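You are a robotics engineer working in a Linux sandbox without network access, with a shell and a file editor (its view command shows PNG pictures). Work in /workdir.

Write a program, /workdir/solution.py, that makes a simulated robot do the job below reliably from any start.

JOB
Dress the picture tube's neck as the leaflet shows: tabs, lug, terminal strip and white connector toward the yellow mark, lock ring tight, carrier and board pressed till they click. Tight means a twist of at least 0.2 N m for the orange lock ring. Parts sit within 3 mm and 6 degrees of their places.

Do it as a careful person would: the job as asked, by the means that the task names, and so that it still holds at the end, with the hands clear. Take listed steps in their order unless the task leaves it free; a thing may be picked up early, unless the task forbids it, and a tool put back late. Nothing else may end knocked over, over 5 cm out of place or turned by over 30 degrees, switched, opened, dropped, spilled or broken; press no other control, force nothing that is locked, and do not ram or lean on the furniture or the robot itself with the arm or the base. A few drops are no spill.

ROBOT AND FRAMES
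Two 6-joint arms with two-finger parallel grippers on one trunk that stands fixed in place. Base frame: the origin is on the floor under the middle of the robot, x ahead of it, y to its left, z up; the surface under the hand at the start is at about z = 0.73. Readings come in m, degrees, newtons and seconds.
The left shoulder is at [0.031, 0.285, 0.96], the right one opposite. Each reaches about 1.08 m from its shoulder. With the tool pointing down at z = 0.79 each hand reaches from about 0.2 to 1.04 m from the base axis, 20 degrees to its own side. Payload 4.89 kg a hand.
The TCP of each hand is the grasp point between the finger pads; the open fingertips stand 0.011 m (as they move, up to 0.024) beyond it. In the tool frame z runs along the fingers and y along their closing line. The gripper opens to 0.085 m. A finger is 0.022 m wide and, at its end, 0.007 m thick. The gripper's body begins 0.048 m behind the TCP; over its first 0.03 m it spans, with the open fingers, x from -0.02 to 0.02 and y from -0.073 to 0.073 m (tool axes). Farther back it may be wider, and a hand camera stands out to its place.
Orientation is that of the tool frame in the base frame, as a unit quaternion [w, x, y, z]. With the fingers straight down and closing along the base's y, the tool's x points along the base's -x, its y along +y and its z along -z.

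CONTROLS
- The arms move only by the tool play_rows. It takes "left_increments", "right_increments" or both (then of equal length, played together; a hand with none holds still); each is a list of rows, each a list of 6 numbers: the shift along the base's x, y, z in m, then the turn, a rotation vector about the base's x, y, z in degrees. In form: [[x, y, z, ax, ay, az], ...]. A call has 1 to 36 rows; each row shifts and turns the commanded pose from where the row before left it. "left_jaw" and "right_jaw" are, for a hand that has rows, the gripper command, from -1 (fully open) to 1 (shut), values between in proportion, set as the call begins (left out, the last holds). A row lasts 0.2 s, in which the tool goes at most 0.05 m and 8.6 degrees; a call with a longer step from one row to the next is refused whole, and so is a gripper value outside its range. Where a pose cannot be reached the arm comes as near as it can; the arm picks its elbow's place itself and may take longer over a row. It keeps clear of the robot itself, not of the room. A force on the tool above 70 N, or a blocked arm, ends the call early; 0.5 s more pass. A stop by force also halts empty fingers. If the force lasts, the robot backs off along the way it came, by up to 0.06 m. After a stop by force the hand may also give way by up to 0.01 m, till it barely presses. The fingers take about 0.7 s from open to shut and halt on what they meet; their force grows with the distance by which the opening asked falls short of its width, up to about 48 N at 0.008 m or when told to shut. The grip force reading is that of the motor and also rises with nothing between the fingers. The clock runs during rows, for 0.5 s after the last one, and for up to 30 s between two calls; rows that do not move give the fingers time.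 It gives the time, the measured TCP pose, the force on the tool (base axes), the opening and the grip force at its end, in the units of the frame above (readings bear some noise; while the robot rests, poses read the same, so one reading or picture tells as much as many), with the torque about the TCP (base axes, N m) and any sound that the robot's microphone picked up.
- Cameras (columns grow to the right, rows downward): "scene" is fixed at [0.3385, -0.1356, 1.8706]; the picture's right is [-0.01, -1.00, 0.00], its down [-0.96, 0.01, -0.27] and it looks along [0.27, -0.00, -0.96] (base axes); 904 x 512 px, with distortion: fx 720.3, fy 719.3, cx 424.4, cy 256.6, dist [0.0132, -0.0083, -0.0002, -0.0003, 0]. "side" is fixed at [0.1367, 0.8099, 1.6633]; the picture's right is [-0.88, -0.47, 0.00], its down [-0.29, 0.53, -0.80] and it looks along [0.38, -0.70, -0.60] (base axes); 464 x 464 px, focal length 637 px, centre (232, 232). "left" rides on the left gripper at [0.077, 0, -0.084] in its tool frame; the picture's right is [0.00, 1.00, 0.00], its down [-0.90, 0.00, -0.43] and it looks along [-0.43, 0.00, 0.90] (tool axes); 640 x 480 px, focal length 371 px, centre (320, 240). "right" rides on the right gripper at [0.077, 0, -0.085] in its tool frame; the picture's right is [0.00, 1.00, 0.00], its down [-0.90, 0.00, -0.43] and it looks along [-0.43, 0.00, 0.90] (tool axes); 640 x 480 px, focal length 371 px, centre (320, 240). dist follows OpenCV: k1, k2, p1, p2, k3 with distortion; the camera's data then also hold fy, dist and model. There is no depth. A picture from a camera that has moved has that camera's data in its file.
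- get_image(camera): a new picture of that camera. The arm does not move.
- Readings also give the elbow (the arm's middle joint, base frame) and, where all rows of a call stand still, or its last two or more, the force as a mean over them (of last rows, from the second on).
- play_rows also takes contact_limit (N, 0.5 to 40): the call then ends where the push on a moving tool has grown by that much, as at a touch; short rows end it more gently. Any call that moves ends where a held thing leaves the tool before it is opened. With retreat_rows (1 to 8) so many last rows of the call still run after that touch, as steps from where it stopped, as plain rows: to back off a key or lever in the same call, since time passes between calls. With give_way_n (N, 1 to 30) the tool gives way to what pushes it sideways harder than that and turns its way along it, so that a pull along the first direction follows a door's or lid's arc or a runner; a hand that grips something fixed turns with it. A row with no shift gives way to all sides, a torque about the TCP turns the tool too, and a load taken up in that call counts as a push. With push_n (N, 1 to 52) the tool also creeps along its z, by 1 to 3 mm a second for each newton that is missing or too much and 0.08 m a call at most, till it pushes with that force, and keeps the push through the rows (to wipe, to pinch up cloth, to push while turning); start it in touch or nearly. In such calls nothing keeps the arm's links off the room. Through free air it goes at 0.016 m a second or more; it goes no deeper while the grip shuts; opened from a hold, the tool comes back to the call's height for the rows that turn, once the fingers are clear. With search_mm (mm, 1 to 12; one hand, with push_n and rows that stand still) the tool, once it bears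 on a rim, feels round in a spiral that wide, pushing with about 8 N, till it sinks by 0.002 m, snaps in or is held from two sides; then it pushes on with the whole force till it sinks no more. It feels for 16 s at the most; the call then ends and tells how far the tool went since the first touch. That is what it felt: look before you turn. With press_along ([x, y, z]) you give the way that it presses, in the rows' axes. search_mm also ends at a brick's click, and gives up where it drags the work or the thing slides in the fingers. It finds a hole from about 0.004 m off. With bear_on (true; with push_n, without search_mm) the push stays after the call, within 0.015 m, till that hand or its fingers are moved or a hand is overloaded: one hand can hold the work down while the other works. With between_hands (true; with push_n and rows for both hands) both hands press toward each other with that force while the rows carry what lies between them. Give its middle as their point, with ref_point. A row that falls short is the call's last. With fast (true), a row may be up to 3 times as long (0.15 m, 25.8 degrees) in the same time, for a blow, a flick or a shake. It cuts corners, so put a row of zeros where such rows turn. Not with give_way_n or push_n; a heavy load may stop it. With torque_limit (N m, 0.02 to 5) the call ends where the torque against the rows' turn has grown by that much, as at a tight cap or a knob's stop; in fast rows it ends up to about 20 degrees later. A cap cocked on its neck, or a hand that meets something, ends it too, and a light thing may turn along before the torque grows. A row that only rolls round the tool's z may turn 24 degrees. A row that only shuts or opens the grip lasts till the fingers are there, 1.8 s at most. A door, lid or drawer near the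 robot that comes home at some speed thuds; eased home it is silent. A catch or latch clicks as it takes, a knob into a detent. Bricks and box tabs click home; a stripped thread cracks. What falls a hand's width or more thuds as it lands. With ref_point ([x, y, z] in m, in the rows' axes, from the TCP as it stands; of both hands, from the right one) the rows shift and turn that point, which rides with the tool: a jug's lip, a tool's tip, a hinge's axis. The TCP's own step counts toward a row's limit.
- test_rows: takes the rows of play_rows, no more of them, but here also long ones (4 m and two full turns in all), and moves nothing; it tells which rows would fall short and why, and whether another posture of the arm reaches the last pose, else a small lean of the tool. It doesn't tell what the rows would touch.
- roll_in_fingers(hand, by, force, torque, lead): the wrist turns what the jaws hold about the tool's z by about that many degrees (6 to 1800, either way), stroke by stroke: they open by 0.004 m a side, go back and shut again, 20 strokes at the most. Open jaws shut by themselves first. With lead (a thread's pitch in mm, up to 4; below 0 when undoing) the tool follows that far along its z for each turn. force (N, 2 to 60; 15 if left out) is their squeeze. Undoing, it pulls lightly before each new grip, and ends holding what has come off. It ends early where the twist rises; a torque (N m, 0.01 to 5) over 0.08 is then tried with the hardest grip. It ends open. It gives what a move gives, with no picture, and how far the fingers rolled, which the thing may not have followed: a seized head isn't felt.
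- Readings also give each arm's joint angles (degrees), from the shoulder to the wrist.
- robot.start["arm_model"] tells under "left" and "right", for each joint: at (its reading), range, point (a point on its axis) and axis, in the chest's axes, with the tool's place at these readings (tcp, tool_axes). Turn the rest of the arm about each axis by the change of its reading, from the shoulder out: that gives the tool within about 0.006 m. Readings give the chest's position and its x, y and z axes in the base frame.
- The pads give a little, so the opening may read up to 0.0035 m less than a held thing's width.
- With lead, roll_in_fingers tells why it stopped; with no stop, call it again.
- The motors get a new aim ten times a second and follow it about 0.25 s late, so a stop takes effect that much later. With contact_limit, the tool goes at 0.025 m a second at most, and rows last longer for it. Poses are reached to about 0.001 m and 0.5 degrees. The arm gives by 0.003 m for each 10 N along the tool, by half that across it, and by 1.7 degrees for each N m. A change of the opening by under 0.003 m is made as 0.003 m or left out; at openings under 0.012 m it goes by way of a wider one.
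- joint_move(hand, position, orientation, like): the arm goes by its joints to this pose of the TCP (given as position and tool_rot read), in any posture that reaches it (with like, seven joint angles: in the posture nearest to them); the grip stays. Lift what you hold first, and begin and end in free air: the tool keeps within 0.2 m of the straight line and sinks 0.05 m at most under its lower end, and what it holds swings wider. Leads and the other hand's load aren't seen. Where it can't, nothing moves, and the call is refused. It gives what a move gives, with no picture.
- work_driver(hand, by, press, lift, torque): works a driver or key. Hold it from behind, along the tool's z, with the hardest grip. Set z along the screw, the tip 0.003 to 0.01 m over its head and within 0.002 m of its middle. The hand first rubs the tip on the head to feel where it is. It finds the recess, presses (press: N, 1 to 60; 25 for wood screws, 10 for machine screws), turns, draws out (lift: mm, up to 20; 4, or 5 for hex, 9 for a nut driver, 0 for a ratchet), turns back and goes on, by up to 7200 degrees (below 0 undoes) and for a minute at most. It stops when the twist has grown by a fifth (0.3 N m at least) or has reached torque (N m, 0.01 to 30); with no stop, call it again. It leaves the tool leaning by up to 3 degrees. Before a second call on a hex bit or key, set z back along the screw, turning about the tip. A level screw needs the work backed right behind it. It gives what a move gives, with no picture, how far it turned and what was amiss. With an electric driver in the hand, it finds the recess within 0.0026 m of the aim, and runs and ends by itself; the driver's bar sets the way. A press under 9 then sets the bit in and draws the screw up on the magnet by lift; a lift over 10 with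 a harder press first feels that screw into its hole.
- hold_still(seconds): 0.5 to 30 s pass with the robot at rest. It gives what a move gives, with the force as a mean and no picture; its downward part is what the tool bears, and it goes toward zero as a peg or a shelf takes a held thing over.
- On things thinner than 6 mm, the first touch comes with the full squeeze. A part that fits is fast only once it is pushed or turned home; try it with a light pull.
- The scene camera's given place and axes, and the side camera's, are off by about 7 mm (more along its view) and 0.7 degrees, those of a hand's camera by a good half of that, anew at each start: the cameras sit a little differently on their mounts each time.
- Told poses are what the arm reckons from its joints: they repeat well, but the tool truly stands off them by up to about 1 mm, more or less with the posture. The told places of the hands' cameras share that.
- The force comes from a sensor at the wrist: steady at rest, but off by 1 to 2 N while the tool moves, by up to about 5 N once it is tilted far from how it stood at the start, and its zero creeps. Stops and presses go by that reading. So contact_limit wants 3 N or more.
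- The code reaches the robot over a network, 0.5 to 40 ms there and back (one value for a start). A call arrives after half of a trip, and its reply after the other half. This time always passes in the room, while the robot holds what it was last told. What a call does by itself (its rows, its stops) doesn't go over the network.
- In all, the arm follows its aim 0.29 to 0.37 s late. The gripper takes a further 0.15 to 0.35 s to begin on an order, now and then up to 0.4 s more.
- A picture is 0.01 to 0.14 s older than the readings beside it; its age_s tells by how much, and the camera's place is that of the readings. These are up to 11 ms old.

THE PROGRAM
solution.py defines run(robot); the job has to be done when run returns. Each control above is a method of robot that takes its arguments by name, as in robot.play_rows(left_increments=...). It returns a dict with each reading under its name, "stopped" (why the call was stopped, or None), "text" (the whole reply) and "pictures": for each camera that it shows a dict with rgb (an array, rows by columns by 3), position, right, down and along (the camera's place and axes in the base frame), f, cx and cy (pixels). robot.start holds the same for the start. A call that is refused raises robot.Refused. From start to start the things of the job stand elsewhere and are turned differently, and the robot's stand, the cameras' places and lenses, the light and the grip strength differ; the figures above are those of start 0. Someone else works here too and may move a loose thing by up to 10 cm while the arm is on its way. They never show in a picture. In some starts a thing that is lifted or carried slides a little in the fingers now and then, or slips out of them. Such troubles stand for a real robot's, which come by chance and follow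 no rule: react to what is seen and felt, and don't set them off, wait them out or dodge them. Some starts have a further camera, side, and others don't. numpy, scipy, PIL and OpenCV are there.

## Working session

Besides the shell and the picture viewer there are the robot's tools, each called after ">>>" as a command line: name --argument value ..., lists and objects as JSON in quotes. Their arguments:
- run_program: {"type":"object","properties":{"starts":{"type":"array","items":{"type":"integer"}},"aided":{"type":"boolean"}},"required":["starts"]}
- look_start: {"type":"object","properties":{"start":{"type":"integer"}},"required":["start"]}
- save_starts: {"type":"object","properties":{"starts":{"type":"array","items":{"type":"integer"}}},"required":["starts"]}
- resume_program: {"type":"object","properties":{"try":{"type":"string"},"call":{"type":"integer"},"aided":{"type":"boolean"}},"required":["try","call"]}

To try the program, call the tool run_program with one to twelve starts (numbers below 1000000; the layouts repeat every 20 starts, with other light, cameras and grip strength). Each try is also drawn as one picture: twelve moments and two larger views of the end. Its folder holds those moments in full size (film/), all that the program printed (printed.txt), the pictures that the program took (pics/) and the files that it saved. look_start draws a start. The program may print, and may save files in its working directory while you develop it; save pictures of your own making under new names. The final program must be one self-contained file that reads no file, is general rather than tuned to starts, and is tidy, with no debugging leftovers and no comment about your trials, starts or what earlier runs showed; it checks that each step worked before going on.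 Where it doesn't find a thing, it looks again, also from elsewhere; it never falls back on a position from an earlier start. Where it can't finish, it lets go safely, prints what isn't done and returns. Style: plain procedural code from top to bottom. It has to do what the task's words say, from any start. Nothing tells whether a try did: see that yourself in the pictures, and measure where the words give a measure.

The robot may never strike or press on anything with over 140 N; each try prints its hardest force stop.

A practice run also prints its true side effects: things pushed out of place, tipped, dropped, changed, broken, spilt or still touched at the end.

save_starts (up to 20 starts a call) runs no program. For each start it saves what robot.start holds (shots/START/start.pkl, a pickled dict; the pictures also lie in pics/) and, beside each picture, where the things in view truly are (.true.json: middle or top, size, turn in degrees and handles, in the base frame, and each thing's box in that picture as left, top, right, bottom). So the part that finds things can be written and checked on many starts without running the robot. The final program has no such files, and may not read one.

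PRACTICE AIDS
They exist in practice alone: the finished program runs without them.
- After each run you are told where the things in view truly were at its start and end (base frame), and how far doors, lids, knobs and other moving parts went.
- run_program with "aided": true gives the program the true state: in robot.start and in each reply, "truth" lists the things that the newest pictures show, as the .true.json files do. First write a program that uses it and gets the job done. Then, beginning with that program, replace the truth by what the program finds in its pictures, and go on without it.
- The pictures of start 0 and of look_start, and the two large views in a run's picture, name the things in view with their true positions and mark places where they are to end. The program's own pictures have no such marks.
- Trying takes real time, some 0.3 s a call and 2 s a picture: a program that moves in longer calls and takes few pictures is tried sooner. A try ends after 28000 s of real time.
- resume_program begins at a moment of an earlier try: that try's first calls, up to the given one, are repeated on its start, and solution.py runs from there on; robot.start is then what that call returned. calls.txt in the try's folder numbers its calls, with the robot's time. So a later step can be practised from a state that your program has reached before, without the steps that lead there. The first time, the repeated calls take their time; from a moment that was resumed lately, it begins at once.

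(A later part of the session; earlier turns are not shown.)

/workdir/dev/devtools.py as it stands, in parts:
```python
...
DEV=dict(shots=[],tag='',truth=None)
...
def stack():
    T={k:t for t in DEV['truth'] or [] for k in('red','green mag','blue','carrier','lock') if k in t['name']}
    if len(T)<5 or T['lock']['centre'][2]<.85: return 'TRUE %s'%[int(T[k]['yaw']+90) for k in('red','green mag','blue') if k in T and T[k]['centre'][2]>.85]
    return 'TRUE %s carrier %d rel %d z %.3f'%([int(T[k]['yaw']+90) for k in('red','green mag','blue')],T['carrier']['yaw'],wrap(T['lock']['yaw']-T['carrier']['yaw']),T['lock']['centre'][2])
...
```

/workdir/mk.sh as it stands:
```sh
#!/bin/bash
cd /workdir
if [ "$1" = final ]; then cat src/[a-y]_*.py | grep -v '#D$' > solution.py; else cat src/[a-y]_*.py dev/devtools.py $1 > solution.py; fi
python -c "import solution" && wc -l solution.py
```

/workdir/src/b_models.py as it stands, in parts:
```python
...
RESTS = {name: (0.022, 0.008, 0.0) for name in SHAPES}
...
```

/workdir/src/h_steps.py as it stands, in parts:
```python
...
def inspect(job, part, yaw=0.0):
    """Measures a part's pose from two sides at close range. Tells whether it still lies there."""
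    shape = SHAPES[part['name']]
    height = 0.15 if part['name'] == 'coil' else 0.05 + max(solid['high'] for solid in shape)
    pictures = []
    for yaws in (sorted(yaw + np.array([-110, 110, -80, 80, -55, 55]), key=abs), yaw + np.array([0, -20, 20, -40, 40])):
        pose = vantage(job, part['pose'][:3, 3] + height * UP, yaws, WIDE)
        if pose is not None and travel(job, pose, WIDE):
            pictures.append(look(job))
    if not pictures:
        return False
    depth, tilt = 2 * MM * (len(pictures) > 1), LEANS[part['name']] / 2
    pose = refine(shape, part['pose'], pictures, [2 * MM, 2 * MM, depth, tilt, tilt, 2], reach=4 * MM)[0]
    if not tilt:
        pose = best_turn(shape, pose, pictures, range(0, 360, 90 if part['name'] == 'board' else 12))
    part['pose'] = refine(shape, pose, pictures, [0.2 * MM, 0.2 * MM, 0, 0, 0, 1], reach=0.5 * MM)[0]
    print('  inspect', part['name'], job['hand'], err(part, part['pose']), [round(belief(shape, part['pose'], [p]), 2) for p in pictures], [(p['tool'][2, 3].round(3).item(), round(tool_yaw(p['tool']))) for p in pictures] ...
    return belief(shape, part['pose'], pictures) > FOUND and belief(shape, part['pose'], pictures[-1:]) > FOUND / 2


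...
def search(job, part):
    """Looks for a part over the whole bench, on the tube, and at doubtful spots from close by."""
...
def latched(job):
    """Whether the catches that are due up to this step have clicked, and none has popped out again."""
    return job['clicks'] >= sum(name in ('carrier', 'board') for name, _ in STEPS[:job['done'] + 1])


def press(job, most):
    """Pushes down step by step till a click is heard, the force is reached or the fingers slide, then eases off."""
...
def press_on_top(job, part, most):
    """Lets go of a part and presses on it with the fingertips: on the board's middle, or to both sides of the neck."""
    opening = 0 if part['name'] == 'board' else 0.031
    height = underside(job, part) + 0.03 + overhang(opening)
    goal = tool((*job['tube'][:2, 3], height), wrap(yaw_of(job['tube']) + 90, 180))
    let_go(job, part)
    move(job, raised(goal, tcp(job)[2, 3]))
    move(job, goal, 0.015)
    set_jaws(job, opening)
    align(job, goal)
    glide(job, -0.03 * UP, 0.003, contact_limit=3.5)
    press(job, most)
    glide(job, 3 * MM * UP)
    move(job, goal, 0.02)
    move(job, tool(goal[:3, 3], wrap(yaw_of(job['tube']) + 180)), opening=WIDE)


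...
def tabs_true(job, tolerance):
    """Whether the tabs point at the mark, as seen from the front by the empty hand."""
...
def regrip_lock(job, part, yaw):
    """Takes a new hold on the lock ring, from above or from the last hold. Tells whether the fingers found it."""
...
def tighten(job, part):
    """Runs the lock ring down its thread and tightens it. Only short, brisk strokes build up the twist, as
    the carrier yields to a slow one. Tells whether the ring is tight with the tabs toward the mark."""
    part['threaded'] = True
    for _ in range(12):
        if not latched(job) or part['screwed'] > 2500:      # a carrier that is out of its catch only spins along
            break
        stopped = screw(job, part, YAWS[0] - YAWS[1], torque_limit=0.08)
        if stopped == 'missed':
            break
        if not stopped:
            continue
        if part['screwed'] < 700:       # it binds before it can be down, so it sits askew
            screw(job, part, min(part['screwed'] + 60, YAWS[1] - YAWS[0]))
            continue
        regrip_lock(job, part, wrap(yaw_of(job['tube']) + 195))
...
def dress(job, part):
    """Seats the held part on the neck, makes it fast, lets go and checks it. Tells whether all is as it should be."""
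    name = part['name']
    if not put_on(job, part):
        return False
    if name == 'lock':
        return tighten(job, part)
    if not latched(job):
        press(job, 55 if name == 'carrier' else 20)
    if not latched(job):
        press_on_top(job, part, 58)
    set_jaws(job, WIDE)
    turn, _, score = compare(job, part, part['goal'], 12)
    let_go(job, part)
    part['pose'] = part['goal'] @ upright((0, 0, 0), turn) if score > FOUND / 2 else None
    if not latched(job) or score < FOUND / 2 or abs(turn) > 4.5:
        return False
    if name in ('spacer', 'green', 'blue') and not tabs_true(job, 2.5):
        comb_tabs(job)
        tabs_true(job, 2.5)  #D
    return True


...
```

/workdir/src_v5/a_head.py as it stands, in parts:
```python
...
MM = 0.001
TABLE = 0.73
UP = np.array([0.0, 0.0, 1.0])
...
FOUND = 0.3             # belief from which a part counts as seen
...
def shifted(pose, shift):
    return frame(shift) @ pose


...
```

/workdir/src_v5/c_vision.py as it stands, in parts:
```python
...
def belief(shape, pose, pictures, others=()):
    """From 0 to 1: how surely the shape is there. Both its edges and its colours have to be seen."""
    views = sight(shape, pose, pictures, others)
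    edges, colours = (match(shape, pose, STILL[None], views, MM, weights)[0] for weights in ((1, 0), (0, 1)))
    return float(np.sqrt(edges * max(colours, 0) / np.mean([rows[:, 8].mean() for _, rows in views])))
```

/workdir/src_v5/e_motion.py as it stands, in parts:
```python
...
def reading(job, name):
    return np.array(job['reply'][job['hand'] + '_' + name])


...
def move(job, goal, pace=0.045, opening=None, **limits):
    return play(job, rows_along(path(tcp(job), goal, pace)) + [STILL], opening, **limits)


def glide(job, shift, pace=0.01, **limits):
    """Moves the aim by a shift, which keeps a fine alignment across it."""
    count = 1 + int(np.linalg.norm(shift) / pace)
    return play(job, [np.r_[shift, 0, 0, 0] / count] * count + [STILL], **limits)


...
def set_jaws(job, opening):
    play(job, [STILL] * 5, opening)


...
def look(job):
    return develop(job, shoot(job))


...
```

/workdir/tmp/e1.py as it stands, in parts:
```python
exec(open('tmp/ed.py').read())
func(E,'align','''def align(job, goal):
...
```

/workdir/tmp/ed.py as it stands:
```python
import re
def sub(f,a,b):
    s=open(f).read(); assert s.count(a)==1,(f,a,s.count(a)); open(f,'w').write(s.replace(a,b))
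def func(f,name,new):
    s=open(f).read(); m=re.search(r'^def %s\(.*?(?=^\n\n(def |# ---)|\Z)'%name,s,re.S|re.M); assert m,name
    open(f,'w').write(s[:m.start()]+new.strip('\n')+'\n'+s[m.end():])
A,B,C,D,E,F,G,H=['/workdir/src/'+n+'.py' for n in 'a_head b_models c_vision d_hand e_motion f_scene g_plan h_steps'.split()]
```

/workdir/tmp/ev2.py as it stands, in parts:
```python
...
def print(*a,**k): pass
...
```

>>> resume_program --try "062_start211" --call 462 --aided true

```text
start 211: the program ran to its end; ended at 815 s after 123 calls; force stops 0; side effects: none; picture: runs/068_start211/film.png
truly, at the start (base frame, m): black degaussing coil middle [0.805, -0.499, 0.741], turned 1.0 degrees; copper deflection yoke middle [0.5, -0.128, 0.752], turned -75.0 degrees; steel clamp band middle [0.546, -0.021, 0.756], turned -130.0 degrees; red magnet ring middle [0.627, -0.372, 0.754], turned -40.0 degrees; white spacer ring middle [0.549, 0.053, 0.754], turned -90.0 degrees; green magnet ring middle [0.625, -0.026, 0.754], turned -65.0 degrees; white spacer ring middle [0.631, -0.443, 0.754], turned -90.0 degrees; blue magnet ring middle [0.544, -0.363, 0.754], turned -125.0 degrees; black ring carrier middle [0.631, 0.053, 0.771], turned 90.0 degrees; orange lock ring middle [0.549, -0.443, 0.757], turned 90.0 degrees; green neck board middle [0.751, 0.09, 0.74], turned 122.0 degrees
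truly, at the end (base frame, m): black degaussing coil middle [0.632, -0.195, 0.777], turned 91.0 degrees; copper deflection yoke middle [0.63, -0.195, 0.833], turned -89.0 degrees; steel clamp band middle [0.627, -0.195, 0.849], turned -89.0 degrees; red magnet ring middle [0.624, -0.195, 0.862], turned -92.0 degrees; white spacer ring middle [0.63, -0.195, 0.877], turned -90.0 degrees; green magnet ring middle [0.624, -0.195, 0.872], turned -90.0 degrees; white spacer ring middle [0.63, -0.195, 0.867], turned -98.0 degrees; blue magnet ring middle [0.624, -0.195, 0.882], turned -88.0 degrees; black ring carrier middle [0.63, -0.195, 0.875], turned 83.0 degrees; orange lock ring middle [0.549, -0.443, 0.757], turned 90.0 degrees; green neck board middle [0.751, 0.09, 0.74], turned 122.0 degrees; picture tube leaflet middle [0.82, -0.179, 0.863], turned -90.0 degrees; folded teal t-shirt middle [0.484, 0.333, 0.759], turned -89.0 degrees; folded teal t-shirt middle [0.491, 0.336, 0.739], turned -91.0 degrees
start [([0.623, -0.195, 0.888], 24), ([0.63, -0.195, 0.875], 0)] [ 0.6296 -0.1956  0.9124] [-2.5 -0.2  3.5] 1 stopped in row 3 (right hand):
  DRAG blue 0.0041 [ 0.1  0.1 -1.1]
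  DRAG blue 0.0031 [-0.6  0.   0.2]
  ALIGN 8 [-0.59  0.01] thread_on 16
  DRAG blue 0.0041 [-0.7 -0.5 -0.7]
  ALIGN 8 [-0.39 -0.14] thread_on 25
  turn blue -5.3 seen [-4.1 -0.7  1. ] belief 0.66 err E[1.2 0.1 3.9] 0.6 tilt 0/11
  turn blue 1.1 seen [-2.9 -0.1 -1. ] belief 0.62 err E[ 1.1 -0.5  3.8] 2.8 tilt 1/11
  down blue 5.7 [0.9 0.1 1.5]
  down blue 5.7 [0.2 0.1 2. ]
  down blue 5.7 [-0.2 -0.4  2. ]
dress False [([0.623, -0.195, 0.883], 10), ([0.63, -0.195, 0.875], 0)] [ 0.6307 -0.1955  0.9061] [-0.2 -0.4  2. ] 1 stopped in row 5 (right hand):
  press 0 [-5.9 -1.8 20.2] 0.009 sank 0.0002
   >> 50 ['heard: pop']
aside [([0.624, -0.195, 0.883], 0), ([0.63, -0.195, 0.876], 0)] [ 0.6298 -0.1958  0.9377] [-0.7 -0.7  0.2] 0 None
STEP 8 blue call 52 t 706 cpu 1
  loose [('blue', None)]
  on tube blue 0.69 E[ 0.3 -0.8  1.1] -0.9 tilt 0/0
  ALIGN 8 [0.08 0.36] close_on 81
  take blue yaw -5 lean 0 off [-0.   0.8 -1. ] 
  turn blue 0.5 seen [-0.2  0.2 -1. ] belief 0.67 err E[ 0.3 -0.9  1.5] -0.4 tilt 0/0
  down blue 3.3 [-1.6  0.   1. ]
  down blue 2.9 [-3.5 -0.5 11.1]
  press 1 [-6.6 -1.7 22. ] 0.006 sank 0.0012
  turn blue 0.7 seen [-0.   0.1  1. ] belief 0.76 err E[-0.4 -0.7 -0.9] -0.4 tilt 0/0
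  tabs [-4.7 -4.4  0.6] yaw 0 TRUE [-6, -4, 1]
  comb 0.0236 [-1.4 -0.4  0.5]
  comb 0.0175 [-1.3 -0.6  0.2]
  comb 0.0124 [-1.7 -0.2  0.4]
  comb 0.0092 [-1.8 -0.4  0.1]
  comb 0.0204 [-1.6 -0.6  0.1]
  tabs [-0.8 -0.6  1.1] yaw 0 TRUE [-2, 0, 2]
True
end [([0.624, -0.195, 0.882], 0), ([0.63, -0.195, 0.875], 0)] [ 0.5918 -0.1955  0.9665] [-1.  -0.7 -1.4] 1 None
real 267 cpu 13
.
```

```bash
cd /workdir; python - <<'E'
exec(open('tmp/ed.py').read())
sub(H,"""    glide(job, 3 * MM * UP)
    move(job, goal, 0.02)
""","""    glide(job, 3 * MM * UP)
    set_jaws(job, 1.5 * opening)
    move(job, goal, 0.02)
""")
sub(H,"""        tabs_true(job, 2.5)  #D
    return True
""","""        tabs_true(job, 2.5)  #D
    return latched(job)
""")
sub(H,"""        if not latched(job) or part['screwed'] > 2500:      # a carrier that is out of its catch only spins along
            break
""","""        if not latched(job) and regrip_lock(job, part, 0):      # a carrier that is out of its catch only spins along
            press(job, 55)
        if not latched(job) or part['screwed'] > 2500:
            break
""")
E
sed -n '/STEP 9/,/STEP 10/p' runs/063_start211/printed.txt | cut -c1-140 | head -12
cat > dev/x.py <<'E'
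RESUME='063_start211/job9.pkl'; STOP=10
_screw=screw
def screw(job,part,angle,**k):
    r=_screw(job,part,angle,**k); DEV['k']=DEV.get('k',0)+1
    if DEV['k']==2:
        for i in range(12):
            glide(job,1.5*MM*UP); print('pull',reading(job,'force'),job['clicks'])
            if not latched(job): break
        look(job); print(stack())
    return r
E
./mk.sh dev/x.py
```

```text
STEP 9 lock call 431 t 584 cpu 49
  inspect lock right E[-0.4 -0.5  0.5] -0.0 tilt 0/0 [0.75, 0.71] [(0.809, -50), (0.81, 5)]
  plan cost 0.02 0.06 [-0.    -0.     0.024]
  take lock yaw 6 lean 0 off [0.1 0.3 0.1] 
  turn lock 0.0 seen [-0.3 -0.3 -1. ] belief 0.58 err E[-0.  -0.7  0.9] -0.0 tilt 0/0
  down lock 6.3 [-1.3  0.3  0.9]
  stroke 270 False [-2.1 -0.2  0.6] 462
  ALIGN 8 [0.12 0.33] regrip_lock 473
  stroke 540 False [-2.  0.  0.] 476
  stroke 810 False [-0.6  2.6 -0.5] 490
  ALIGN 8 [0.08 0.48] regrip_lock 501
  stroke 1066 True [-0.7 -0.4  0. ] 504
1683 solution.py
```

>>> resume_program --try "063_start211" --call 431 --aided true

```text
start 211: the program ran to its end; ended at 821 s after 136 calls; force stops 0; side effects: none; picture: runs/069_start211/film.png
truly, at the start (base frame, m): black degaussing coil middle [0.805, -0.499, 0.741], turned 1.0 degrees; copper deflection yoke middle [0.5, -0.128, 0.752], turned -75.0 degrees; steel clamp band middle [0.546, -0.021, 0.756], turned -130.0 degrees; red magnet ring middle [0.627, -0.372, 0.754], turned -40.0 degrees; white spacer ring middle [0.549, 0.053, 0.754], turned -90.0 degrees; green magnet ring middle [0.625, -0.026, 0.754], turned -65.0 degrees; white spacer ring middle [0.631, -0.443, 0.754], turned -90.0 degrees; blue magnet ring middle [0.544, -0.363, 0.754], turned -125.0 degrees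; black ring carrier middle [0.631, 0.053, 0.771], turned 90.0 degrees; orange lock ring middle [0.549, -0.443, 0.757], turned 90.0 degrees; green neck board middle [0.751, 0.09, 0.74], turned 122.0 degrees
truly, at the end (base frame, m): black degaussing coil middle [0.63, -0.194, 0.777], turned 91.0 degrees; copper deflection yoke middle [0.63, -0.195, 0.833], turned -89.0 degrees; steel clamp band middle [0.626, -0.195, 0.849], turned -92.0 degrees; red magnet ring middle [0.624, -0.196, 0.862], turned -88.0 degrees; white spacer ring middle [0.63, -0.195, 0.877], turned -84.0 degrees; green magnet ring middle [0.623, -0.196, 0.872], turned -90.0 degrees; white spacer ring middle [0.63, -0.195, 0.867], turned -75.0 degrees; blue magnet ring middle [0.623, -0.195, 0.882], turned -90.0 degrees; black ring carrier middle [0.63, -0.195, 0.875], turned 87.0 degrees; orange lock ring middle [0.63, -0.195, 0.889], turned 72.0 degrees; green neck board middle [0.751, 0.09, 0.74], turned 122.0 degrees; folded teal t-shirt middle [0.484, 0.333, 0.759], turned -89.0 degrees; folded teal t-shirt middle [0.491, 0.336, 0.739], turned -91.0 degrees
STEP 9 lock call None t 584 cpu 1
  inspect lock right E[-0.2 -0.5  0.1] -0.0 tilt 0/0 [0.75, 0.7] [(0.809, -50), (0.81, 5)]
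  plan cost 0.01 0.06 [-0.    -0.     0.024]
  take lock yaw 4 lean 0 off [-0.6 -0.  -0.2] 
  turn lock 0.0 seen [ 0.2 -0.3 -1. ] belief 0.55 err E[ 0.1 -0.6 -0.3] -0.0 tilt 0/0
  ALIGN 8 [-0.42  0.11] thread_on 37
  down lock 5.9 [-1.5  0.3  0.8]
  ALIGN 8 [-0.24 -0.54] regrip_lock 50
  stroke 270 False [-1.6 -0.4  0.5] 53
  stroke 540 False [-0.6  2.4 -0.2] 62
pull [-0.3  3.4 -0.1] 1
pull [ 0.   2.9 -2.5] 1
pull [ 0.7  3.4 -6.9] 1
pull [ 1.3  3.6 -9.1] 1
pull [  2.2   4.1 -13.6] 1
pull [  2.8   4.1 -15.9] 1
   >> 69 ['heard: pop']
pull [-1.4  1.9 -1.6] 0
TRUE [1, 0, 0] carrier 86 rel -179 z 0.903
  ALIGN 8 [0.43 0.97] regrip_lock 81
  press 1 [-6.5  1.7 20.5] 0.0105 sank 0.0012
  stroke 810 False [ 2.   1.2 -1. ] 100
  stroke 1070 True [-0.3 -0.8 -0.8] 107
  tabs [3.9 1.9 2.1] yaw 15 TRUE [3, 2, 1] carrier 89 rel 14 z 0.889
  tabs [-0.3 -1.3 -1.7] yaw -1 TRUE [-1, -2, -2] carrier 85 rel 1 z 0.889
  tabs [3.1 1.8 1.5] yaw 2 TRUE [2, 1, 1] carrier 88 rel 2 z 0.889
  tabs [-4.  -4.8 -4.7] yaw -14 TRUE [-4, -5, -5] carrier 82 rel -8 z 0.889
  tabs [3.2 2.  2.3] yaw -7 TRUE [3, 2, 1] carrier 89 rel -9 z 0.889
  tabs [0.5 0.9 0.3] yaw -17 TRUE [1, 0, -1] carrier 87 rel -16 z 0.889
  tabs [2.2 0.8 0.9] yaw 0 TRUE [2, 0, 0] carrier 87 rel -15 z 0.889
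STEP 10 board call 134 t 817 cpu 3
Not fitted as the leaflet shows: board
real 338 cpu 3
.
```

```bash
cd /workdir; python - <<'E'
import glob,re,numpy as np
n=0
for f in sorted(glob.glob('runs/0[2-6]*/printed.txt')):
    L=[l.strip() for l in open(f)]
    if not any(l.startswith('STEP 0') for l in L) or not any(l.startswith('STEP 3') for l in L): continue
    n+=1
    for a,b in zip(L,L[1:]):
        if a.startswith('take') and b.startswith('turn'):
            m=re.search(r'E\[([^\]]+)\] (\S+) tilt (\S+)/(\S+)',b)
            if not m: continue
            e=np.array(m[1].split(),float)
            if abs(e[0])>1.3 or abs(e[2])>1.8 or abs(float(b.split()[2]))>6 or int(m[4])>3: print(f.split('/')[1],b[:120])
print(n)
E
```

```text
020_start1 turn blue 8.9 seen [-0.9  0.2 -0.2] belief 0.65 err E[0.9 0.6 0.4] -1.2 tilt 0/0
020_start8 turn red -0.2 seen [ 0.   0.2 -1. ] belief 0.7 err E[-0.   0.3  2.1] -0.2 tilt 0/0
021_start25 turn yoke 0.3 seen [-0.   0.1 -1. ] belief 0.46 err E[0.4 0.  2.5] 0.4 tilt 0/0
021_start25 turn band -0.5 seen [ 0.4 -0.3 -1. ] belief 0.37 err E[ 0.5 -0.1  2.2] -0.2 tilt 0/0
021_start25 turn red -0.4 seen [-0.8 -0.3  1. ] belief 0.7 err E[0.9 0.3 1.9] -0.6 tilt 1/0
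021_start25 turn blue -0.8 seen [-1.   0.1  1. ] belief 0.7 err E[0.4 0.2 2.2] -0.8 tilt 0/0
021_start33 turn blue 6.3 seen [ 0.2  0.4 -1. ] belief 0.69 err E[-0.5 -1.7  1.7] -1.6 tilt 0/0
021_start35 turn green 10.9 seen [-0.6  0.1  1. ] belief 0.66 err E[ 0.5  0.4 -0.8] -0.3 tilt 0/1
021_start36 turn red -9.6 seen [-1.4 -0.4  1. ] belief 0.69 err E[0.6 0.1 1.9] 0.2 tilt 0/0
021_start36 turn blue -5.4 seen [ 0.2 -0.1 -1. ] belief 0.71 err E[-0.2 -0.2  2. ] 0.0 tilt 0/0
021_start39 turn band 7.1 seen [ 0.5  0.5 -1. ] belief 0.35 err E[0.4 0.  0.2] -0.6 tilt 0/0
045_start47 turn red 5.9 seen [ 0.7 -0.1 -3. ] belief 0.34 err E[ 0.2  0.4 -0.4] 0.0 tilt 0/14
045_start47 turn red -1.7 seen [0.5 0.3 1. ] belief 0.45 err E[ 0.5  0.  -5.6] 0.3 tilt 0/14
051_start41 turn band 9.0 seen [ 0.6  0.2 -1. ] belief 0.38 err E[0.1 0.  0.8] 1.0 tilt 0/0
051_start41 turn green -9.7 seen [-0.7 -0.1  1. ] belief 0.66 err E[0.3 0.2 0. ] -0.5 tilt 0/1
051_start41 turn blue 12.1 seen [-0.1  0.  -1. ] belief 0.67 err E[-0.6 -0.1  0.9] -0.7 tilt 0/0
051_start44 turn yoke -0.3 seen [-0.4 -0.   1. ] belief 0.45 err E[-0.3  0.2 -2.4] -0.2 tilt 0/0
051_start44 turn band -1.0 seen [-0.4 -0.1  1. ] belief 0.38 err E[-0.3  0.9 -2. ] -0.8 tilt 0/0
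051_start44 turn spacer 0.0 seen [ 0.6  0.1 -1. ] belief 0.19 err E[-0.7 -0.1 -1.9] -0.0 tilt 0/0
051_start44 turn spacer 0.0 seen [-0.3 -0.5  1. ] belief 0.19 err E[-0.7  0.6 -2.7] -0.0 tilt 0/0
051_start46 turn carrier -0.0 seen [ 0.3 -0.2 -1. ] belief 0.47 err E[-0.   0.3  1.9] 0.0 tilt 0/0
051_start46 turn blue -0.9 seen [-0.8 -0.3 -1. ] belief 0.7 err E[-0.2  0.2  3. ] -0.8 tilt 0/0
051_start46 turn lock -0.0 seen [ 0.5 -0.6 -1. ] belief 0.59 err E[-0.8  0.4  2.1] -0.0 tilt 0/0
051_start49 turn red 0.5 seen [-0.4 -0.1 -1. ] belief 0.67 err E[13.7  0.7 -0. ] -179.3 tilt 0/180
056_start62 turn blue -0.7 seen [ 0.6 -0.1 -1. ] belief 0.51 err E[ 0.6 -0.2 -2.5] -0.7 tilt 0/2
061_start143 turn band -7.9 seen [-0.1  0.  -1. ] belief 0.39 err E[ 0.4 -0.3  0.6] 0.2 tilt 0/0
061_start145 turn board 0.0 seen [ 0.3 -0.4 -7. ] belief 0.69 err E[-0.1 -0.7  6.5] -0.1 tilt 0/0
061_start156 turn spacer -0.0 seen [ 3.6  0.4 -3. ] belief 0.21 err E[-0.7  0.4 -4.3] -0.0 tilt 0/0
061_start156 turn blue 6.5 seen [ 0.3  0.2 -1. ] belief 0.65 err E[-0.9 -0.4  0.9] -0.4 tilt 0/0
063_start211 turn band -8.3 seen [-0.6  0.2  1. ] belief 0.37 err E[ 0.6 -0.1 -1.3] -0.2 tilt 0/1
44
```

```bash
cd /workdir; python - <<'E'
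import glob,re,numpy as np
allz={}
for f in sorted(glob.glob('runs/0[2-6]*/printed.txt')):
    L=[l.strip() for l in open(f)]
    if not any(l.startswith('STEP 0') for l in L) or not any(l.startswith('STEP 3') for l in L): continue
    z=[]
    for b in L:
        if b.startswith('tube'): tz=float(re.search(r'\[([^\]]+)\]',b)[1].split()[2])
        if b.startswith('inspect') and 'coil' not in b and 'overt' not in b:
            m=re.search(r'E\[([^\]]+)\]',b)
            if m: e=np.array(m[1].split(),float); z.append(e[2]); allz.setdefault(b.split()[1],[]).append(e)
    d=[float(b.split()[2]) for b in L if b.startswith(('down carrier','down board'))]
    print(f.split('/')[1][4:],'tube %.1f'%((tz-.73)*1e3),'mean %.1f'%np.mean(z),'range',min(z),max(z),'down',d[:2],end=' | ')
print()
for k,v in allz.items(): v=np.array(v); v=v[np.abs(v[:,0])<5]; print(k,v.mean(0).round(2),v.std(0).round(2))
E
```

```text
start1 tube -0.9 mean -0.2 range -1.5 0.6 down [0.3, 6.3] | start12 tube 0.0 mean 0.7 range 0.3 1.6 down [1.6, 1.3] | start14 tube 0.1 mean 0.5 range 0.1 1.3 down [1.3, 1.5] | start17 tube -0.1 mean 0.7 range 0.1 1.4 down [2.2, 1.2] | start18 tube 0.7 mean 1.4 range 0.9 1.8 down [1.6, 1.0] | start2 tube -0.2 mean 0.2 range -0.6 0.8 down [1.7, 1.3] | start4 tube -0.4 mean 0.6 range 0.1 1.3 down [1.8, 1.5] | start8 tube 0.1 mean 1.0 range 0.2 2.0 down [1.6, 1.8] | start25 tube 1.2 mean 2.1 range 1.6 2.5 down [2.0, 1.6] | start26 tube -1.0 mean 0.1 range -0.6 0.6 down [2.3, 2.0] | start29 tube -0.5 mean 0.4 range -0.1 1.1 down [2.2, 1.9] | start30 tube -1.1 mean -0.7 range -2.0 0.5 down [1.0, 0.2] | start33 tube 0.3 mean 1.4 range 0.9 1.9 down [1.6, 2.4] | start35 tube -0.5 mean 0.3 range -0.5 0.9 down [2.0, 1.0] | start36 tube 0.1 mean 1.1 range 0.7 2.0 down [2.1, 2.1] | start39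 tube -0.4 mean 0.3 range -0.2 1.0 down [1.8, 3.7] | start43 tube -0.6 mean 0.5 range -0.1 1.5 down [2.4, 3.0] | start47 tube -1.0 mean -0.7 range -5.7 0.3 down [2.3, 2.2] | start51 tube -0.6 mean 0.2 range -0.6 1.1 down [2.5, 1.4] | start57 tube -0.2 mean 0.4 range -0.5 1.2 down [1.9, 1.6] | start58 tube -1.0 mean -0.1 range -1.1 0.5 down [2.2, 0.6] | start40 tube -0.1 mean 0.6 range -0.2 1.2 down [1.9, 0.6] | start41 tube -0.3 mean 0.7 range 0.1 1.3 down [1.7, 1.2] | start42 tube 0.5 mean 1.2 range 0.8 1.6 down [1.3, 1.5] | start44 tube -2.3 mean -1.4 range -2.2 -0.6 down [2.1, 1.8] | start45 tube -0.4 mean 0.1 range -0.6 1.0 down [1.4, 0.9] | start46 tube 0.6 mean 1.4 range 0.7 2.2 down [2.2, 1.7] | start49 tube -0.9 mean -0.1 range -1.0 0.8 down [1.5, 1.7] | start115 tube 0.4 mean 0.8 range -0.2 1.8 down [1.5, 5.4] | start129 tube -0.2 mean 0.7 range 0.0 1.6 down [1.8, 1.3] | start131 tube -1.4 mean 0.1 range -0.8 1.0 down [2.5, 2.0] | start136 tube -0.6 mean 0.5 range -0.3 1.3 down [2.3, 1.7] | start48 tube -1.0 mean 0.3 range -0.7 1.0 down [2.2, 2.3] | start62 tube -0.9 mean -0.0 range -0.6 0.7 down [1.8, 1.8] | start92 tube -0.2 mean 0.7 range 0.3 1.2 down [2.0, 1.9] | start141 tube -1.1 mean -0.3 range -0.9 0.3 down [1.6, 1.3] | start143 tube -0.6 mean 0.2 range -0.1 1.1 down [1.6, 1.5] | start145 tube -0.5 mean 0.4 range -0.0 1.0 down [2.2, 0.8] | start147 tube -0.9 mean 0.3 range -0.3 0.8 down [1.8, 2.2] | start150 tube -1.0 mean -0.0 range -0.7 0.7 down [1.4, 1.9] | start153 tube -0.5 mean -0.1 range -0.7 0.5 down [1.6, 0.6] | start156 tube -0.9 mean -0.1 range -0.7 0.7 down [2.1, 1.1] | start158 tube -0.3 mean 0.6 range 0.0 1.7 down [1.5, 1.0] | start211 tube -0.9 mean -0.1 range -0.5 0.5 down [1.8, 1.5] | 
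yoke [0.14 0.14 0.08] [0.35 0.41 0.74]
band [0.27 0.15 0.08] [0.39 0.6  0.59]
carrier [-0.03  0.14  0.41] [0.38 0.43 0.73]
red [-0.06  0.16  0.73] [0.38 0.43 1.14]
spacer [-0.04  0.21  0.41] [0.34 0.4  0.65]
green [0.3  0.3  0.05] [0.39 0.45 0.72]
blue [-0.35 -0.11  0.94] [0.3  0.41 0.6 ]
lock [0.01 0.06 0.58] [0.34 0.4  0.54]
board [-0.08  0.12  0.16] [0.4  0.5  0.75]
```

```bash
cd /workdir; python - <<'E'
exec(open('tmp/ed.py').read())
sub(H,"""    return belief(shape, part['pose'], pictures) > FOUND and belief(shape, part['pose'], pictures[-1:]) > FOUND / 2
""","""    there = belief(shape, part['pose'], pictures) > FOUND and belief(shape, part['pose'], pictures[-1:]) > FOUND / 2
    to_rest = min(TABLE + np.array(RESTS[part['name']]) - part['pose'][2, 3], key=abs)
    if not tilt and abs(to_rest) < 3 * MM:      # what it rests on tells its height as well as the pictures do
        part['pose'] = shifted(part['pose'], to_rest / 2 * UP)
    return there
""")
E
echo "PAD=3100" > dev/x.py; ./mk.sh dev/x.py; nproc
```

```text
1678 solution.py
2
```

>>> run_program --starts '[160,162,168,171,174,175,177,179]' --aided true

```text
start 160: the program ran to its end; ended at 918 s after 597 calls; force stops 0; side effects: none; picture: runs/070_start160/film.png
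truly, at the start (base frame, m): black degaussing coil middle [0.83, -0.429, 0.741], turned -110.0 degrees; copper deflection yoke middle [0.76, 0.005, 0.752], turned -20.0 degrees; steel clamp band middle [0.596, 0.03, 0.756], turned -130.0 degrees; red magnet ring middle [0.677, -0.322, 0.754], turned -40.0 degrees; white spacer ring middle [0.599, 0.103, 0.754], turned -90.0 degrees; green magnet ring middle [0.675, 0.024, 0.754], turned -65.0 degrees; white spacer ring middle [0.681, -0.393, 0.754], turned -90.0 degrees; blue magnet ring middle [0.594, -0.313, 0.754], turned -125.0 degrees; black ring carrier middle [0.681, 0.103, 0.771], turned 90.0 degrees; orange lock ring middle [0.599, -0.393, 0.757], turned 90.0 degrees; green neck board middle [0.565, 0.158, 0.74], turned -90.0 degrees; folded teal t-shirt middle [0.533, 0.383, 0.759], turned -89.0 degrees
truly, at the end (base frame, m): black degaussing coil middle [0.68, -0.146, 0.777], turned -91.0 degrees; copper deflection yoke middle [0.68, -0.145, 0.833], turned -91.0 degrees; steel clamp band middle [0.677, -0.145, 0.849], turned -90.0 degrees; red magnet ring middle [0.674, -0.145, 0.862], turned -88.0 degrees; white spacer ring middle [0.681, -0.145, 0.877], turned -82.0 degrees; green magnet ring middle [0.674, -0.145, 0.872], turned -89.0 degrees; white spacer ring middle [0.68, -0.144, 0.867], turned -75.0 degrees; blue magnet ring middle [0.674, -0.145, 0.882], turned -90.0 degrees; black ring carrier middle [0.68, -0.145, 0.875], turned 94.0 degrees; orange lock ring middle [0.68, -0.145, 0.889], turned 74.0 degrees; green neck board middle [0.68, -0.145, 0.922], turned -90.0 degrees; folded teal t-shirt middle [0.533, 0.383, 0.759], turned -89.0 degrees; folded teal t-shirt middle [0.541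, 0.386, 0.739], turned -91.0 degrees
                                                                                                                                                                                                                                                                                                                                                                                                                                                                                                                                                                                                                                                                                                                                                                                                                                                                                                                                                                                                                                                                                                                                                                                                                                                                                                                                                                                                                                                                                                                                                                                                                                                                                                                                                                                                                                                                                                                                                                                                                                                                                                                                                                                                                                                                                                                                                                                                                                                          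                                                                                                                                        .

start 162: the program ran to its end; ended at 888 s after 582 calls; force stops 0; side effects: none; picture: runs/070_start162/film.png
truly, at the start (base frame, m): black degaussing coil middle [0.845, -0.478, 0.741], turned -60.0 degrees; copper deflection yoke middle [0.76, 0.005, 0.752], turned -20.0 degrees; steel clamp band middle [0.596, 0.029, 0.756], turned -130.0 degrees; red magnet ring middle [0.677, -0.322, 0.754], turned -40.0 degrees; white spacer ring middle [0.599, 0.103, 0.754], turned -90.0 degrees; green magnet ring middle [0.674, 0.024, 0.754], turned -69.0 degrees; white spacer ring middle [0.681, -0.393, 0.754], turned -90.0 degrees; blue magnet ring middle [0.594, -0.313, 0.754], turned -125.0 degrees; black ring carrier middle [0.681, 0.103, 0.771], turned 90.0 degrees; orange lock ring middle [0.599, -0.393, 0.757], turned 90.0 degrees; green neck board middle [0.648, 0.169, 0.74], turned 86.0 degrees; folded teal t-shirt middle [0.534, 0.383, 0.759], turned -89.0 degrees; folded teal t-shirt middle [0.541, 0.386, 0.739], turned -91.0 degrees
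truly, at the end (base frame, m): black degaussing coil middle [0.681, -0.145, 0.777], turned -91.0 degrees; copper deflection yoke middle [0.68, -0.145, 0.833], turned -90.0 degrees; steel clamp band middle [0.677, -0.145, 0.849], turned -90.0 degrees; red magnet ring middle [0.673, -0.145, 0.862], turned -90.0 degrees; white spacer ring middle [0.68, -0.145, 0.877], turned -91.0 degrees; green magnet ring middle [0.674, -0.145, 0.872], turned -90.0 degrees; white spacer ring middle [0.68, -0.145, 0.867], turned -90.0 degrees; blue magnet ring middle [0.673, -0.145, 0.882], turned -90.0 degrees; black ring carrier middle [0.68, -0.145, 0.875], turned 96.0 degrees; orange lock ring middle [0.68, -0.145, 0.889], turned 79.0 degrees; green neck board middle [0.68, -0.145, 0.922], turned -90.0 degrees; folded teal t-shirt middle [0.534, 0.383, 0.759], turned -89.0 degrees; folded teal t-shirt middle [0.541, 0.386, 0.739], turned -91.0 degrees
                                                                                                                                                                                                                                                                                                                                                                                                                                                                                                                                                                                                                                                                                                                                                                                                                                                                                                                                                                                                                                                                                                                                                                                                                                                                                                                                                                                                                                                                                                     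                                                                                                                                                                                                                                                                                                                                                                                                                                                                                                                                                                                                                                                                                                                                                                                                                                                                                                                                                                                                                                                                                             .

start 168: the program ran to its end; ended at 849 s after 574 calls; force stops 0; side effects: none; picture: runs/070_start168/film.png
truly, at the start (base frame, m): black degaussing coil middle [0.807, -0.448, 0.741], turned 7.0 degrees; copper deflection yoke middle [0.505, -0.213, 0.752], turned -7.0 degrees; steel clamp band middle [0.546, -0.021, 0.756], turned -130.0 degrees; red magnet ring middle [0.627, -0.373, 0.754], turned -41.0 degrees; white spacer ring middle [0.549, 0.053, 0.754], turned -90.0 degrees; green magnet ring middle [0.625, -0.026, 0.754], turned -65.0 degrees; white spacer ring middle [0.631, -0.443, 0.754], turned -90.0 degrees; blue magnet ring middle [0.544, -0.363, 0.754], turned -125.0 degrees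; black ring carrier middle [0.631, 0.053, 0.771], turned 90.0 degrees; orange lock ring middle [0.549, -0.443, 0.757], turned 90.0 degrees; green neck board middle [0.727, 0.111, 0.74], turned -37.0 degrees; folded teal t-shirt middle [0.484, 0.333, 0.759], turned -89.0 degrees
truly, at the end (base frame, m): black degaussing coil middle [0.63, -0.194, 0.777], turned -91.0 degrees; copper deflection yoke middle [0.63, -0.195, 0.833], turned -90.0 degrees; steel clamp band middle [0.626, -0.195, 0.849], turned -92.0 degrees; red magnet ring middle [0.623, -0.195, 0.862], turned -88.0 degrees; white spacer ring middle [0.63, -0.195, 0.877], turned -97.0 degrees; green magnet ring middle [0.624, -0.195, 0.872], turned -89.0 degrees; white spacer ring middle [0.63, -0.196, 0.867], turned -90.0 degrees; blue magnet ring middle [0.623, -0.195, 0.882], turned -89.0 degrees; black ring carrier middle [0.63, -0.195, 0.875], turned 94.0 degrees; orange lock ring middle [0.63, -0.195, 0.889], turned 76.0 degrees; green neck board middle [0.63, -0.195, 0.922], turned -90.0 degrees; folded teal t-shirt middle [0.484, 0.333, 0.759], turned -89.0 degrees; folded teal t-shirt middle [0.491, 0.336, 0.739], turned -91.0 degrees
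                                                                                                                                                                                                                                                                                                                                                                                                                                                                                                                                                                                                                                                                                                                                                                                                                                                                                                                                                                                                                                                                                                                                                                                                                                                                                                                                                                                                                                                                                                                                                                                                                                                                                                                                                                                                                                                                                                                                                                                                                                                                                                                                                                                                                                                                                                                                                                                                                                                                                                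                                                                                                  .

start 171: the program ran to its end; ended at 839 s after 548 calls; force stops 0; side effects: none; picture: runs/070_start171/film.png
truly, at the start (base frame, m): black degaussing coil middle [0.806, -0.499, 0.741], turned 1.0 degrees; copper deflection yoke middle [0.5, -0.128, 0.752], turned -75.0 degrees; steel clamp band middle [0.546, -0.02, 0.756], turned -130.0 degrees; red magnet ring middle [0.627, -0.372, 0.754], turned -40.0 degrees; white spacer ring middle [0.549, 0.053, 0.754], turned -90.0 degrees; green magnet ring middle [0.625, -0.026, 0.754], turned -65.0 degrees; white spacer ring middle [0.631, -0.443, 0.754], turned -90.0 degrees; blue magnet ring middle [0.544, -0.363, 0.754], turned -125.0 degrees; black ring carrier middle [0.631, 0.053, 0.771], turned 90.0 degrees; orange lock ring middle [0.549, -0.443, 0.757], turned 90.0 degrees; green neck board middle [0.751, 0.09, 0.74], turned 122.0 degrees; folded teal t-shirt middle [0.483, 0.333, 0.759], turned -89.0 degrees
truly, at the end (base frame, m): black degaussing coil middle [0.63, -0.194, 0.777], turned -91.0 degrees; copper deflection yoke middle [0.63, -0.195, 0.833], turned -90.0 degrees; steel clamp band middle [0.626, -0.195, 0.849], turned -91.0 degrees; red magnet ring middle [0.623, -0.195, 0.862], turned -88.0 degrees; white spacer ring middle [0.63, -0.195, 0.877], turned -83.0 degrees; green magnet ring middle [0.623, -0.196, 0.872], turned -88.0 degrees; white spacer ring middle [0.63, -0.195, 0.867], turned -95.0 degrees; blue magnet ring middle [0.624, -0.195, 0.882], turned -89.0 degrees; black ring carrier middle [0.63, -0.195, 0.875], turned 94.0 degrees; orange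 lock ring middle [0.63, -0.195, 0.889], turned 66.0 degrees; green neck board middle [0.63, -0.195, 0.922], turned -90.0 degrees; folded teal t-shirt middle [0.483, 0.333, 0.759], turned -89.0 degrees; folded teal t-shirt middle [0.491, 0.336, 0.739], turned -91.0 degrees
                                                                                                                                                                                                                                                                                                                                                                                                                                                                                                                                                                                                                                                                                                                                                                                                                                                                                                                                                                                                                                                                                                                                                                                                                                                                                                                                                                                                                                                                                                                                                                                                                                                                                                                                                                                                                                                                                                                                                                                                                                                                                                                                                                                                              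                                                                                                                                                                                                                                                                                                                                                                                    .

start 174: the program ran to its end; ended at 844 s after 567 calls; force stops 0; side effects: none; picture: runs/070_start174/film.png
truly, at the start (base frame, m): black degaussing coil middle [0.85, -0.467, 0.741], turned -160.0 degrees; copper deflection yoke middle [0.76, 0.005, 0.752], turned -20.0 degrees; steel clamp band middle [0.596, 0.029, 0.756], turned -130.0 degrees; red magnet ring middle [0.677, -0.322, 0.754], turned -40.0 degrees; white spacer ring middle [0.599, 0.103, 0.754], turned -90.0 degrees; green magnet ring middle [0.675, 0.024, 0.754], turned -65.0 degrees; white spacer ring middle [0.681, -0.393, 0.754], turned -90.0 degrees; blue magnet ring middle [0.594, -0.313, 0.754], turned -125.0 degrees; black ring carrier middle [0.681, 0.103, 0.771], turned 90.0 degrees; orange lock ring middle [0.599, -0.393, 0.757], turned 90.0 degrees; green neck board middle [0.593, 0.166, 0.74], turned -168.0 degrees
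truly, at the end (base frame, m): black degaussing coil middle [0.68, -0.146, 0.777], turned -89.0 degrees; copper deflection yoke middle [0.68, -0.145, 0.833], turned -90.0 degrees; steel clamp band middle [0.677, -0.145, 0.849], turned -90.0 degrees; red magnet ring middle [0.674, -0.144, 0.862], turned -91.0 degrees; white spacer ring middle [0.68, -0.145, 0.867], turned -92.0 degrees; green magnet ring middle [0.673, -0.145, 0.872], turned -92.0 degrees; white spacer ring middle [0.68, -0.145, 0.877], turned -100.0 degrees; blue magnet ring middle [0.673, -0.145, 0.882], turned -91.0 degrees; black ring carrier middle [0.68, -0.145, 0.875], turned 87.0 degrees; orange lock ring middle [0.68, -0.145, 0.889], turned 76.0 degrees; green neck board middle [0.68, -0.145, 0.922], turned -90.0 degrees; folded teal t-shirt middle [0.534, 0.383, 0.759], turned -89.0 degrees; folded teal t-shirt middle [0.541, 0.386, 0.739], turned -91.0 degrees
                                                                                                                                                                                                                                                                                                                                                                                                                                                                                                                                                                                                                                                                                                                                                                                                                                                                                                                                                                                                                                                                                                                                                                                                                                                                                                                                                                                                                                                                                                     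                                                                                                                                                                                                                                                                                                                                                                                                                                                                                                                                                                                                                                                                                                                                                                                                                                                                                                                                                                                                                                                                                             .

start 175: the program ran to its end; ended at 864 s after 786 calls; force stops 0; side effects: none; picture: runs/070_start175/film.png
truly, at the start (base frame, m): black degaussing coil middle [0.837, -0.432, 0.742], turned 147.0 degrees; copper deflection yoke middle [0.564, -0.066, 0.752], turned -7.0 degrees; steel clamp band middle [0.596, 0.029, 0.756], turned -130.0 degrees; red magnet ring middle [0.677, -0.322, 0.754], turned -40.0 degrees; white spacer ring middle [0.599, 0.103, 0.754], turned -90.0 degrees; green magnet ring middle [0.675, 0.024, 0.754], turned -65.0 degrees; white spacer ring middle [0.681, -0.393, 0.754], turned -90.0 degrees; blue magnet ring middle [0.594, -0.313, 0.754], turned -125.0 degrees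; black ring carrier middle [0.681, 0.103, 0.771], turned 90.0 degrees; orange lock ring middle [0.599, -0.393, 0.757], turned 90.0 degrees; green neck board middle [0.767, 0.163, 0.74], turned 153.0 degrees; folded teal t-shirt middle [0.534, 0.383, 0.759], turned -89.0 degrees; folded teal t-shirt middle [0.541, 0.386, 0.739], turned -91.0 degrees
truly, at the end (base frame, m): black degaussing coil middle [0.681, -0.144, 0.777], turned 89.0 degrees; copper deflection yoke middle [0.68, -0.145, 0.833], turned -91.0 degrees; steel clamp band middle [0.677, -0.145, 0.849], turned -91.0 degrees; red magnet ring middle [0.674, -0.145, 0.862], turned -90.0 degrees; white spacer ring middle [0.68, -0.145, 0.877], turned -81.0 degrees; green magnet ring middle [0.673, -0.145, 0.872], turned -90.0 degrees; white spacer ring middle [0.68, -0.145, 0.867], turned -81.0 degrees; blue magnet ring middle [0.674, -0.145, 0.882], turned -90.0 degrees; black ring carrier middle [0.68, -0.145, 0.875], turned 86.0 degrees; orange lock ring middle [0.68, -0.145, 0.889], turned 70.0 degrees; green neck board middle [0.68, -0.145, 0.922], turned -90.0 degrees; folded teal t-shirt middle [0.534, 0.383, 0.759], turned -89.0 degrees; folded teal t-shirt middle [0.541, 0.386, 0.739], turned -91.0 degrees
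                                                                                                                                                                                                                                                                                                                                                                                                                                                                                                                                                                                                                                                                                                                                                                                                                                                                                                                                                                                                                                                                                                                                                                                                                                                                                                                                                                                                                                                                                                                                                                                                                                                                                                                                                                                                                                                                                                                                                                                                                                                                                                                                                                                                                                                                                                                                                                                                                                                                                                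                                                                                                  .

start 177: the program ran to its end; ended at 900 s after 654 calls; force stops 0; side effects: none; picture: runs/070_start177/film.png
truly, at the start (base frame, m): black degaussing coil middle [0.785, -0.4, 0.747], turned -90.0 degrees; copper deflection yoke middle [0.76, 0.005, 0.752], turned -20.0 degrees; steel clamp band middle [0.596, 0.03, 0.756], turned -130.0 degrees; red magnet ring middle [0.677, -0.322, 0.754], turned -40.0 degrees; white spacer ring middle [0.599, 0.103, 0.754], turned -90.0 degrees; green magnet ring middle [0.675, 0.024, 0.754], turned -65.0 degrees; white spacer ring middle [0.681, -0.393, 0.754], turned -90.0 degrees; blue magnet ring middle [0.594, -0.313, 0.754], turned -125.0 degrees; black ring carrier middle [0.681, 0.103, 0.771], turned 90.0 degrees; orange lock ring middle [0.599, -0.393, 0.757], turned 90.0 degrees; green neck board middle [0.808, 0.161, 0.74], turned -128.0 degrees
truly, at the end (base frame, m): black degaussing coil middle [0.68, -0.145, 0.777], turned -89.0 degrees; copper deflection yoke middle [0.68, -0.145, 0.833], turned -90.0 degrees; steel clamp band middle [0.677, -0.144, 0.849], turned -90.0 degrees; red magnet ring middle [0.673, -0.145, 0.862], turned -89.0 degrees; white spacer ring middle [0.68, -0.145, 0.867], turned -89.0 degrees; green magnet ring middle [0.673, -0.145, 0.872], turned -90.0 degrees; white spacer ring middle [0.68, -0.145, 0.877], turned -93.0 degrees; blue magnet ring middle [0.673, -0.145, 0.882], turned -89.0 degrees; black ring carrier middle [0.68, -0.145, 0.875], turned 93.0 degrees; orange lock ring middle [0.68, -0.145, 0.889], turned 72.0 degrees; green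 neck board middle [0.68, -0.145, 0.922], turned -90.0 degrees; folded teal t-shirt middle [0.533, 0.383, 0.759], turned -89.0 degrees; folded teal t-shirt middle [0.541, 0.386, 0.739], turned -91.0 degrees
                                                                                                                                                                                                                                                                                                                                                                                                                                                                                                                                                                                                                                                                                                                                                                                                                                                                                                                                                                                                                                                                                                                                                                                                                                                                                                                                                                                                                                                                                                                                                                                                                                                                                                                                                                                                                                                                                                                                                                                                                                                                                                                                                                                                                                                                                 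                                                                                                                                                                                                                                                                                                                 .

start 179: the program ran to its end; ended at 887 s after 599 calls; force stops 0; side effects: none; picture: runs/070_start179/film.png
truly, at the start (base frame, m): black degaussing coil middle [0.768, -0.481, 0.742], turned 136.0 degrees; copper deflection yoke middle [0.71, 0.005, 0.752], turned -20.0 degrees; steel clamp band middle [0.546, 0.03, 0.756], turned -130.0 degrees; red magnet ring middle [0.627, -0.322, 0.754], turned -40.0 degrees; white spacer ring middle [0.549, 0.103, 0.754], turned -90.0 degrees; green magnet ring middle [0.625, 0.024, 0.754], turned -65.0 degrees; white spacer ring middle [0.632, -0.392, 0.754], turned -91.0 degrees; blue magnet ring middle [0.544, -0.313, 0.754], turned -125.0 degrees; black ring carrier middle [0.631, 0.103, 0.771], turned 90.0 degrees; orange lock ring middle [0.549, -0.393, 0.757], turned 90.0 degrees; green neck board middle [0.549, 0.168, 0.74], turned 162.0 degrees
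truly, at the end (base frame, m): black degaussing coil middle [0.631, -0.144, 0.777], turned 91.0 degrees; copper deflection yoke middle [0.63, -0.145, 0.833], turned -89.0 degrees; steel clamp band middle [0.626, -0.144, 0.849], turned -89.0 degrees; red magnet ring middle [0.623, -0.144, 0.862], turned -90.0 degrees; white spacer ring middle [0.631, -0.144, 0.877], turned -91.0 degrees; green magnet ring middle [0.624, -0.144, 0.872], turned -90.0 degrees; white spacer ring middle [0.63, -0.145, 0.867], turned -86.0 degrees; blue magnet ring middle [0.624, -0.145, 0.882], turned -90.0 degrees; black ring carrier middle [0.63, -0.145, 0.875], turned 86.0 degrees; orange lock ring middle [0.63, -0.145, 0.889], turned 79.0 degrees; green neck board middle [0.63, -0.145, 0.922], turned -89.0 degrees; folded teal t-shirt middle [0.483, 0.383, 0.759], turned -89.0 degrees; folded teal t-shirt middle [0.491, 0.386, 0.739], turned -91.0 degrees
                                                                                                                                                                                                                                                                                                                                                                                                                                                                                                                                                                                                                                                                                                                                                                                                                                                                                                                                                                                                                                                                                                                                                                                                                                                                                                                                                                                                                                                                                                     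                                                                                                                                                                                                                                                                                                                                                                                                                                                                                                                                                                                                                                                                                                                                                                                                                                                                                                                                                                                                                                                                                             .
```

```bash
cd /workdir; python tmp/anom.py 070 | grep -v "turn spacer" | sed "s/'A[a-z]*': [0-9]*,\? \?//g"
```

```text
== 070_start160
   coil | plan cost 6.08 0.022 [0.048 0.051 0.022]
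   yoke | >> 75 ['heard: thud', 'stopped in row 8 (right hand): the held thing left the tool; the commanded pose is now the measured ']
   yoke | inspect yoke right E[-0.2  0.2 -0.4] -0.6 tilt 0/0 [0.56, 0.47] [(0.825, -7), (0.825, 73)]
   yoke | >> 104 ['heard: thud', 'stopped in row 3 (right hand): the held thing left the tool; the commanded pose is now the measured ']
   yoke | inspect yoke right E[ 0.3  0.3 -0.7] -0.6 tilt 0/0 [0.58, 0.44] [(0.825, -11), (0.825, 69)]
   board | SLID 0.007000000000000006
   {'coilviews': 1, 'strokes': 4, 'deg': 1069}
== 070_start162
   {'coilviews': 1, 'strokes': 7, 'deg': 1074}
== 070_start168
   coil | plan cost 5.93 0.022 [0.028 0.065 0.023]
   {'coilviews': 2, 'strokes': 4, 'deg': 1070, }
== 070_start171
   coil | plan cost 5.24 0.022 [0.028 0.065 0.023]
   band | down band 6.6 [-0.6  0.1  0.1]
   {'coilviews': 1, 'strokes': 4, 'deg': 1068, }
== 070_start174
   lock | tabs [-5.7 -4.5 -4.2] yaw -10 TRUE [-5, -5, -5] carrier 84 rel -2 z 0.889
   {'coilviews': 2, 'strokes': 4, 'deg': 1066}
== 070_start175
   board | inspect board right E[-0.4  1.3  0.7] 0.3 tilt 0/0 [0.66, 0.71] [(0.799, -7), (0.799, -116)]
   board | plan cost 8.45 0.056 [-0.007  0.     0.027]
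   {'coilviews': 1, 'strokes': 4, 'deg': 1067, }
== 070_start177
   {'coilviews': 2, 'strokes': 4, 'deg': 1069, }
== 070_start179
   board | SLID 0.009000000000000008
   {'coilviews': 2, 'Scarrier': 2, 'strokes': 4, 'deg': 1065}
```

```bash
cd /workdir; python - <<'E'
import glob,re,numpy as np
n=0
for f in sorted(glob.glob('runs/*/printed.txt')):
    L=[l.strip() for l in open(f)]
    if not any(l.startswith('STEP 0') for l in L) or not any(l.startswith('STEP 1') for l in L): continue
    n+=1; ev=[]
    for b in L:
        if b.startswith('STEP'): st=b.split()[2]
        if 'left the tool' in b or 'thud' in b: ev.append(st+':OUT'+('t' if 'thud' in b else '')+(re.search(r'row (\d+)',b)[1] if 'row' in b else ''))
        if b.startswith('SLID'): ev.append(st+':slid')
    if ev: print(f.split('/')[1],ev)
print(n)
E
```

```text
017_start12 ['board:OUTt6']
021_start29 ['yoke:OUT4']
021_start30 ['board:OUTt7']
033_start16 ['yoke:OUTt']
051_start49 ['red:OUTt4']
061_start145 ['board:slid']
070_start160 ['yoke:OUTt8', 'yoke:OUTt3', 'board:slid']
070_start179 ['board:slid']
62
```

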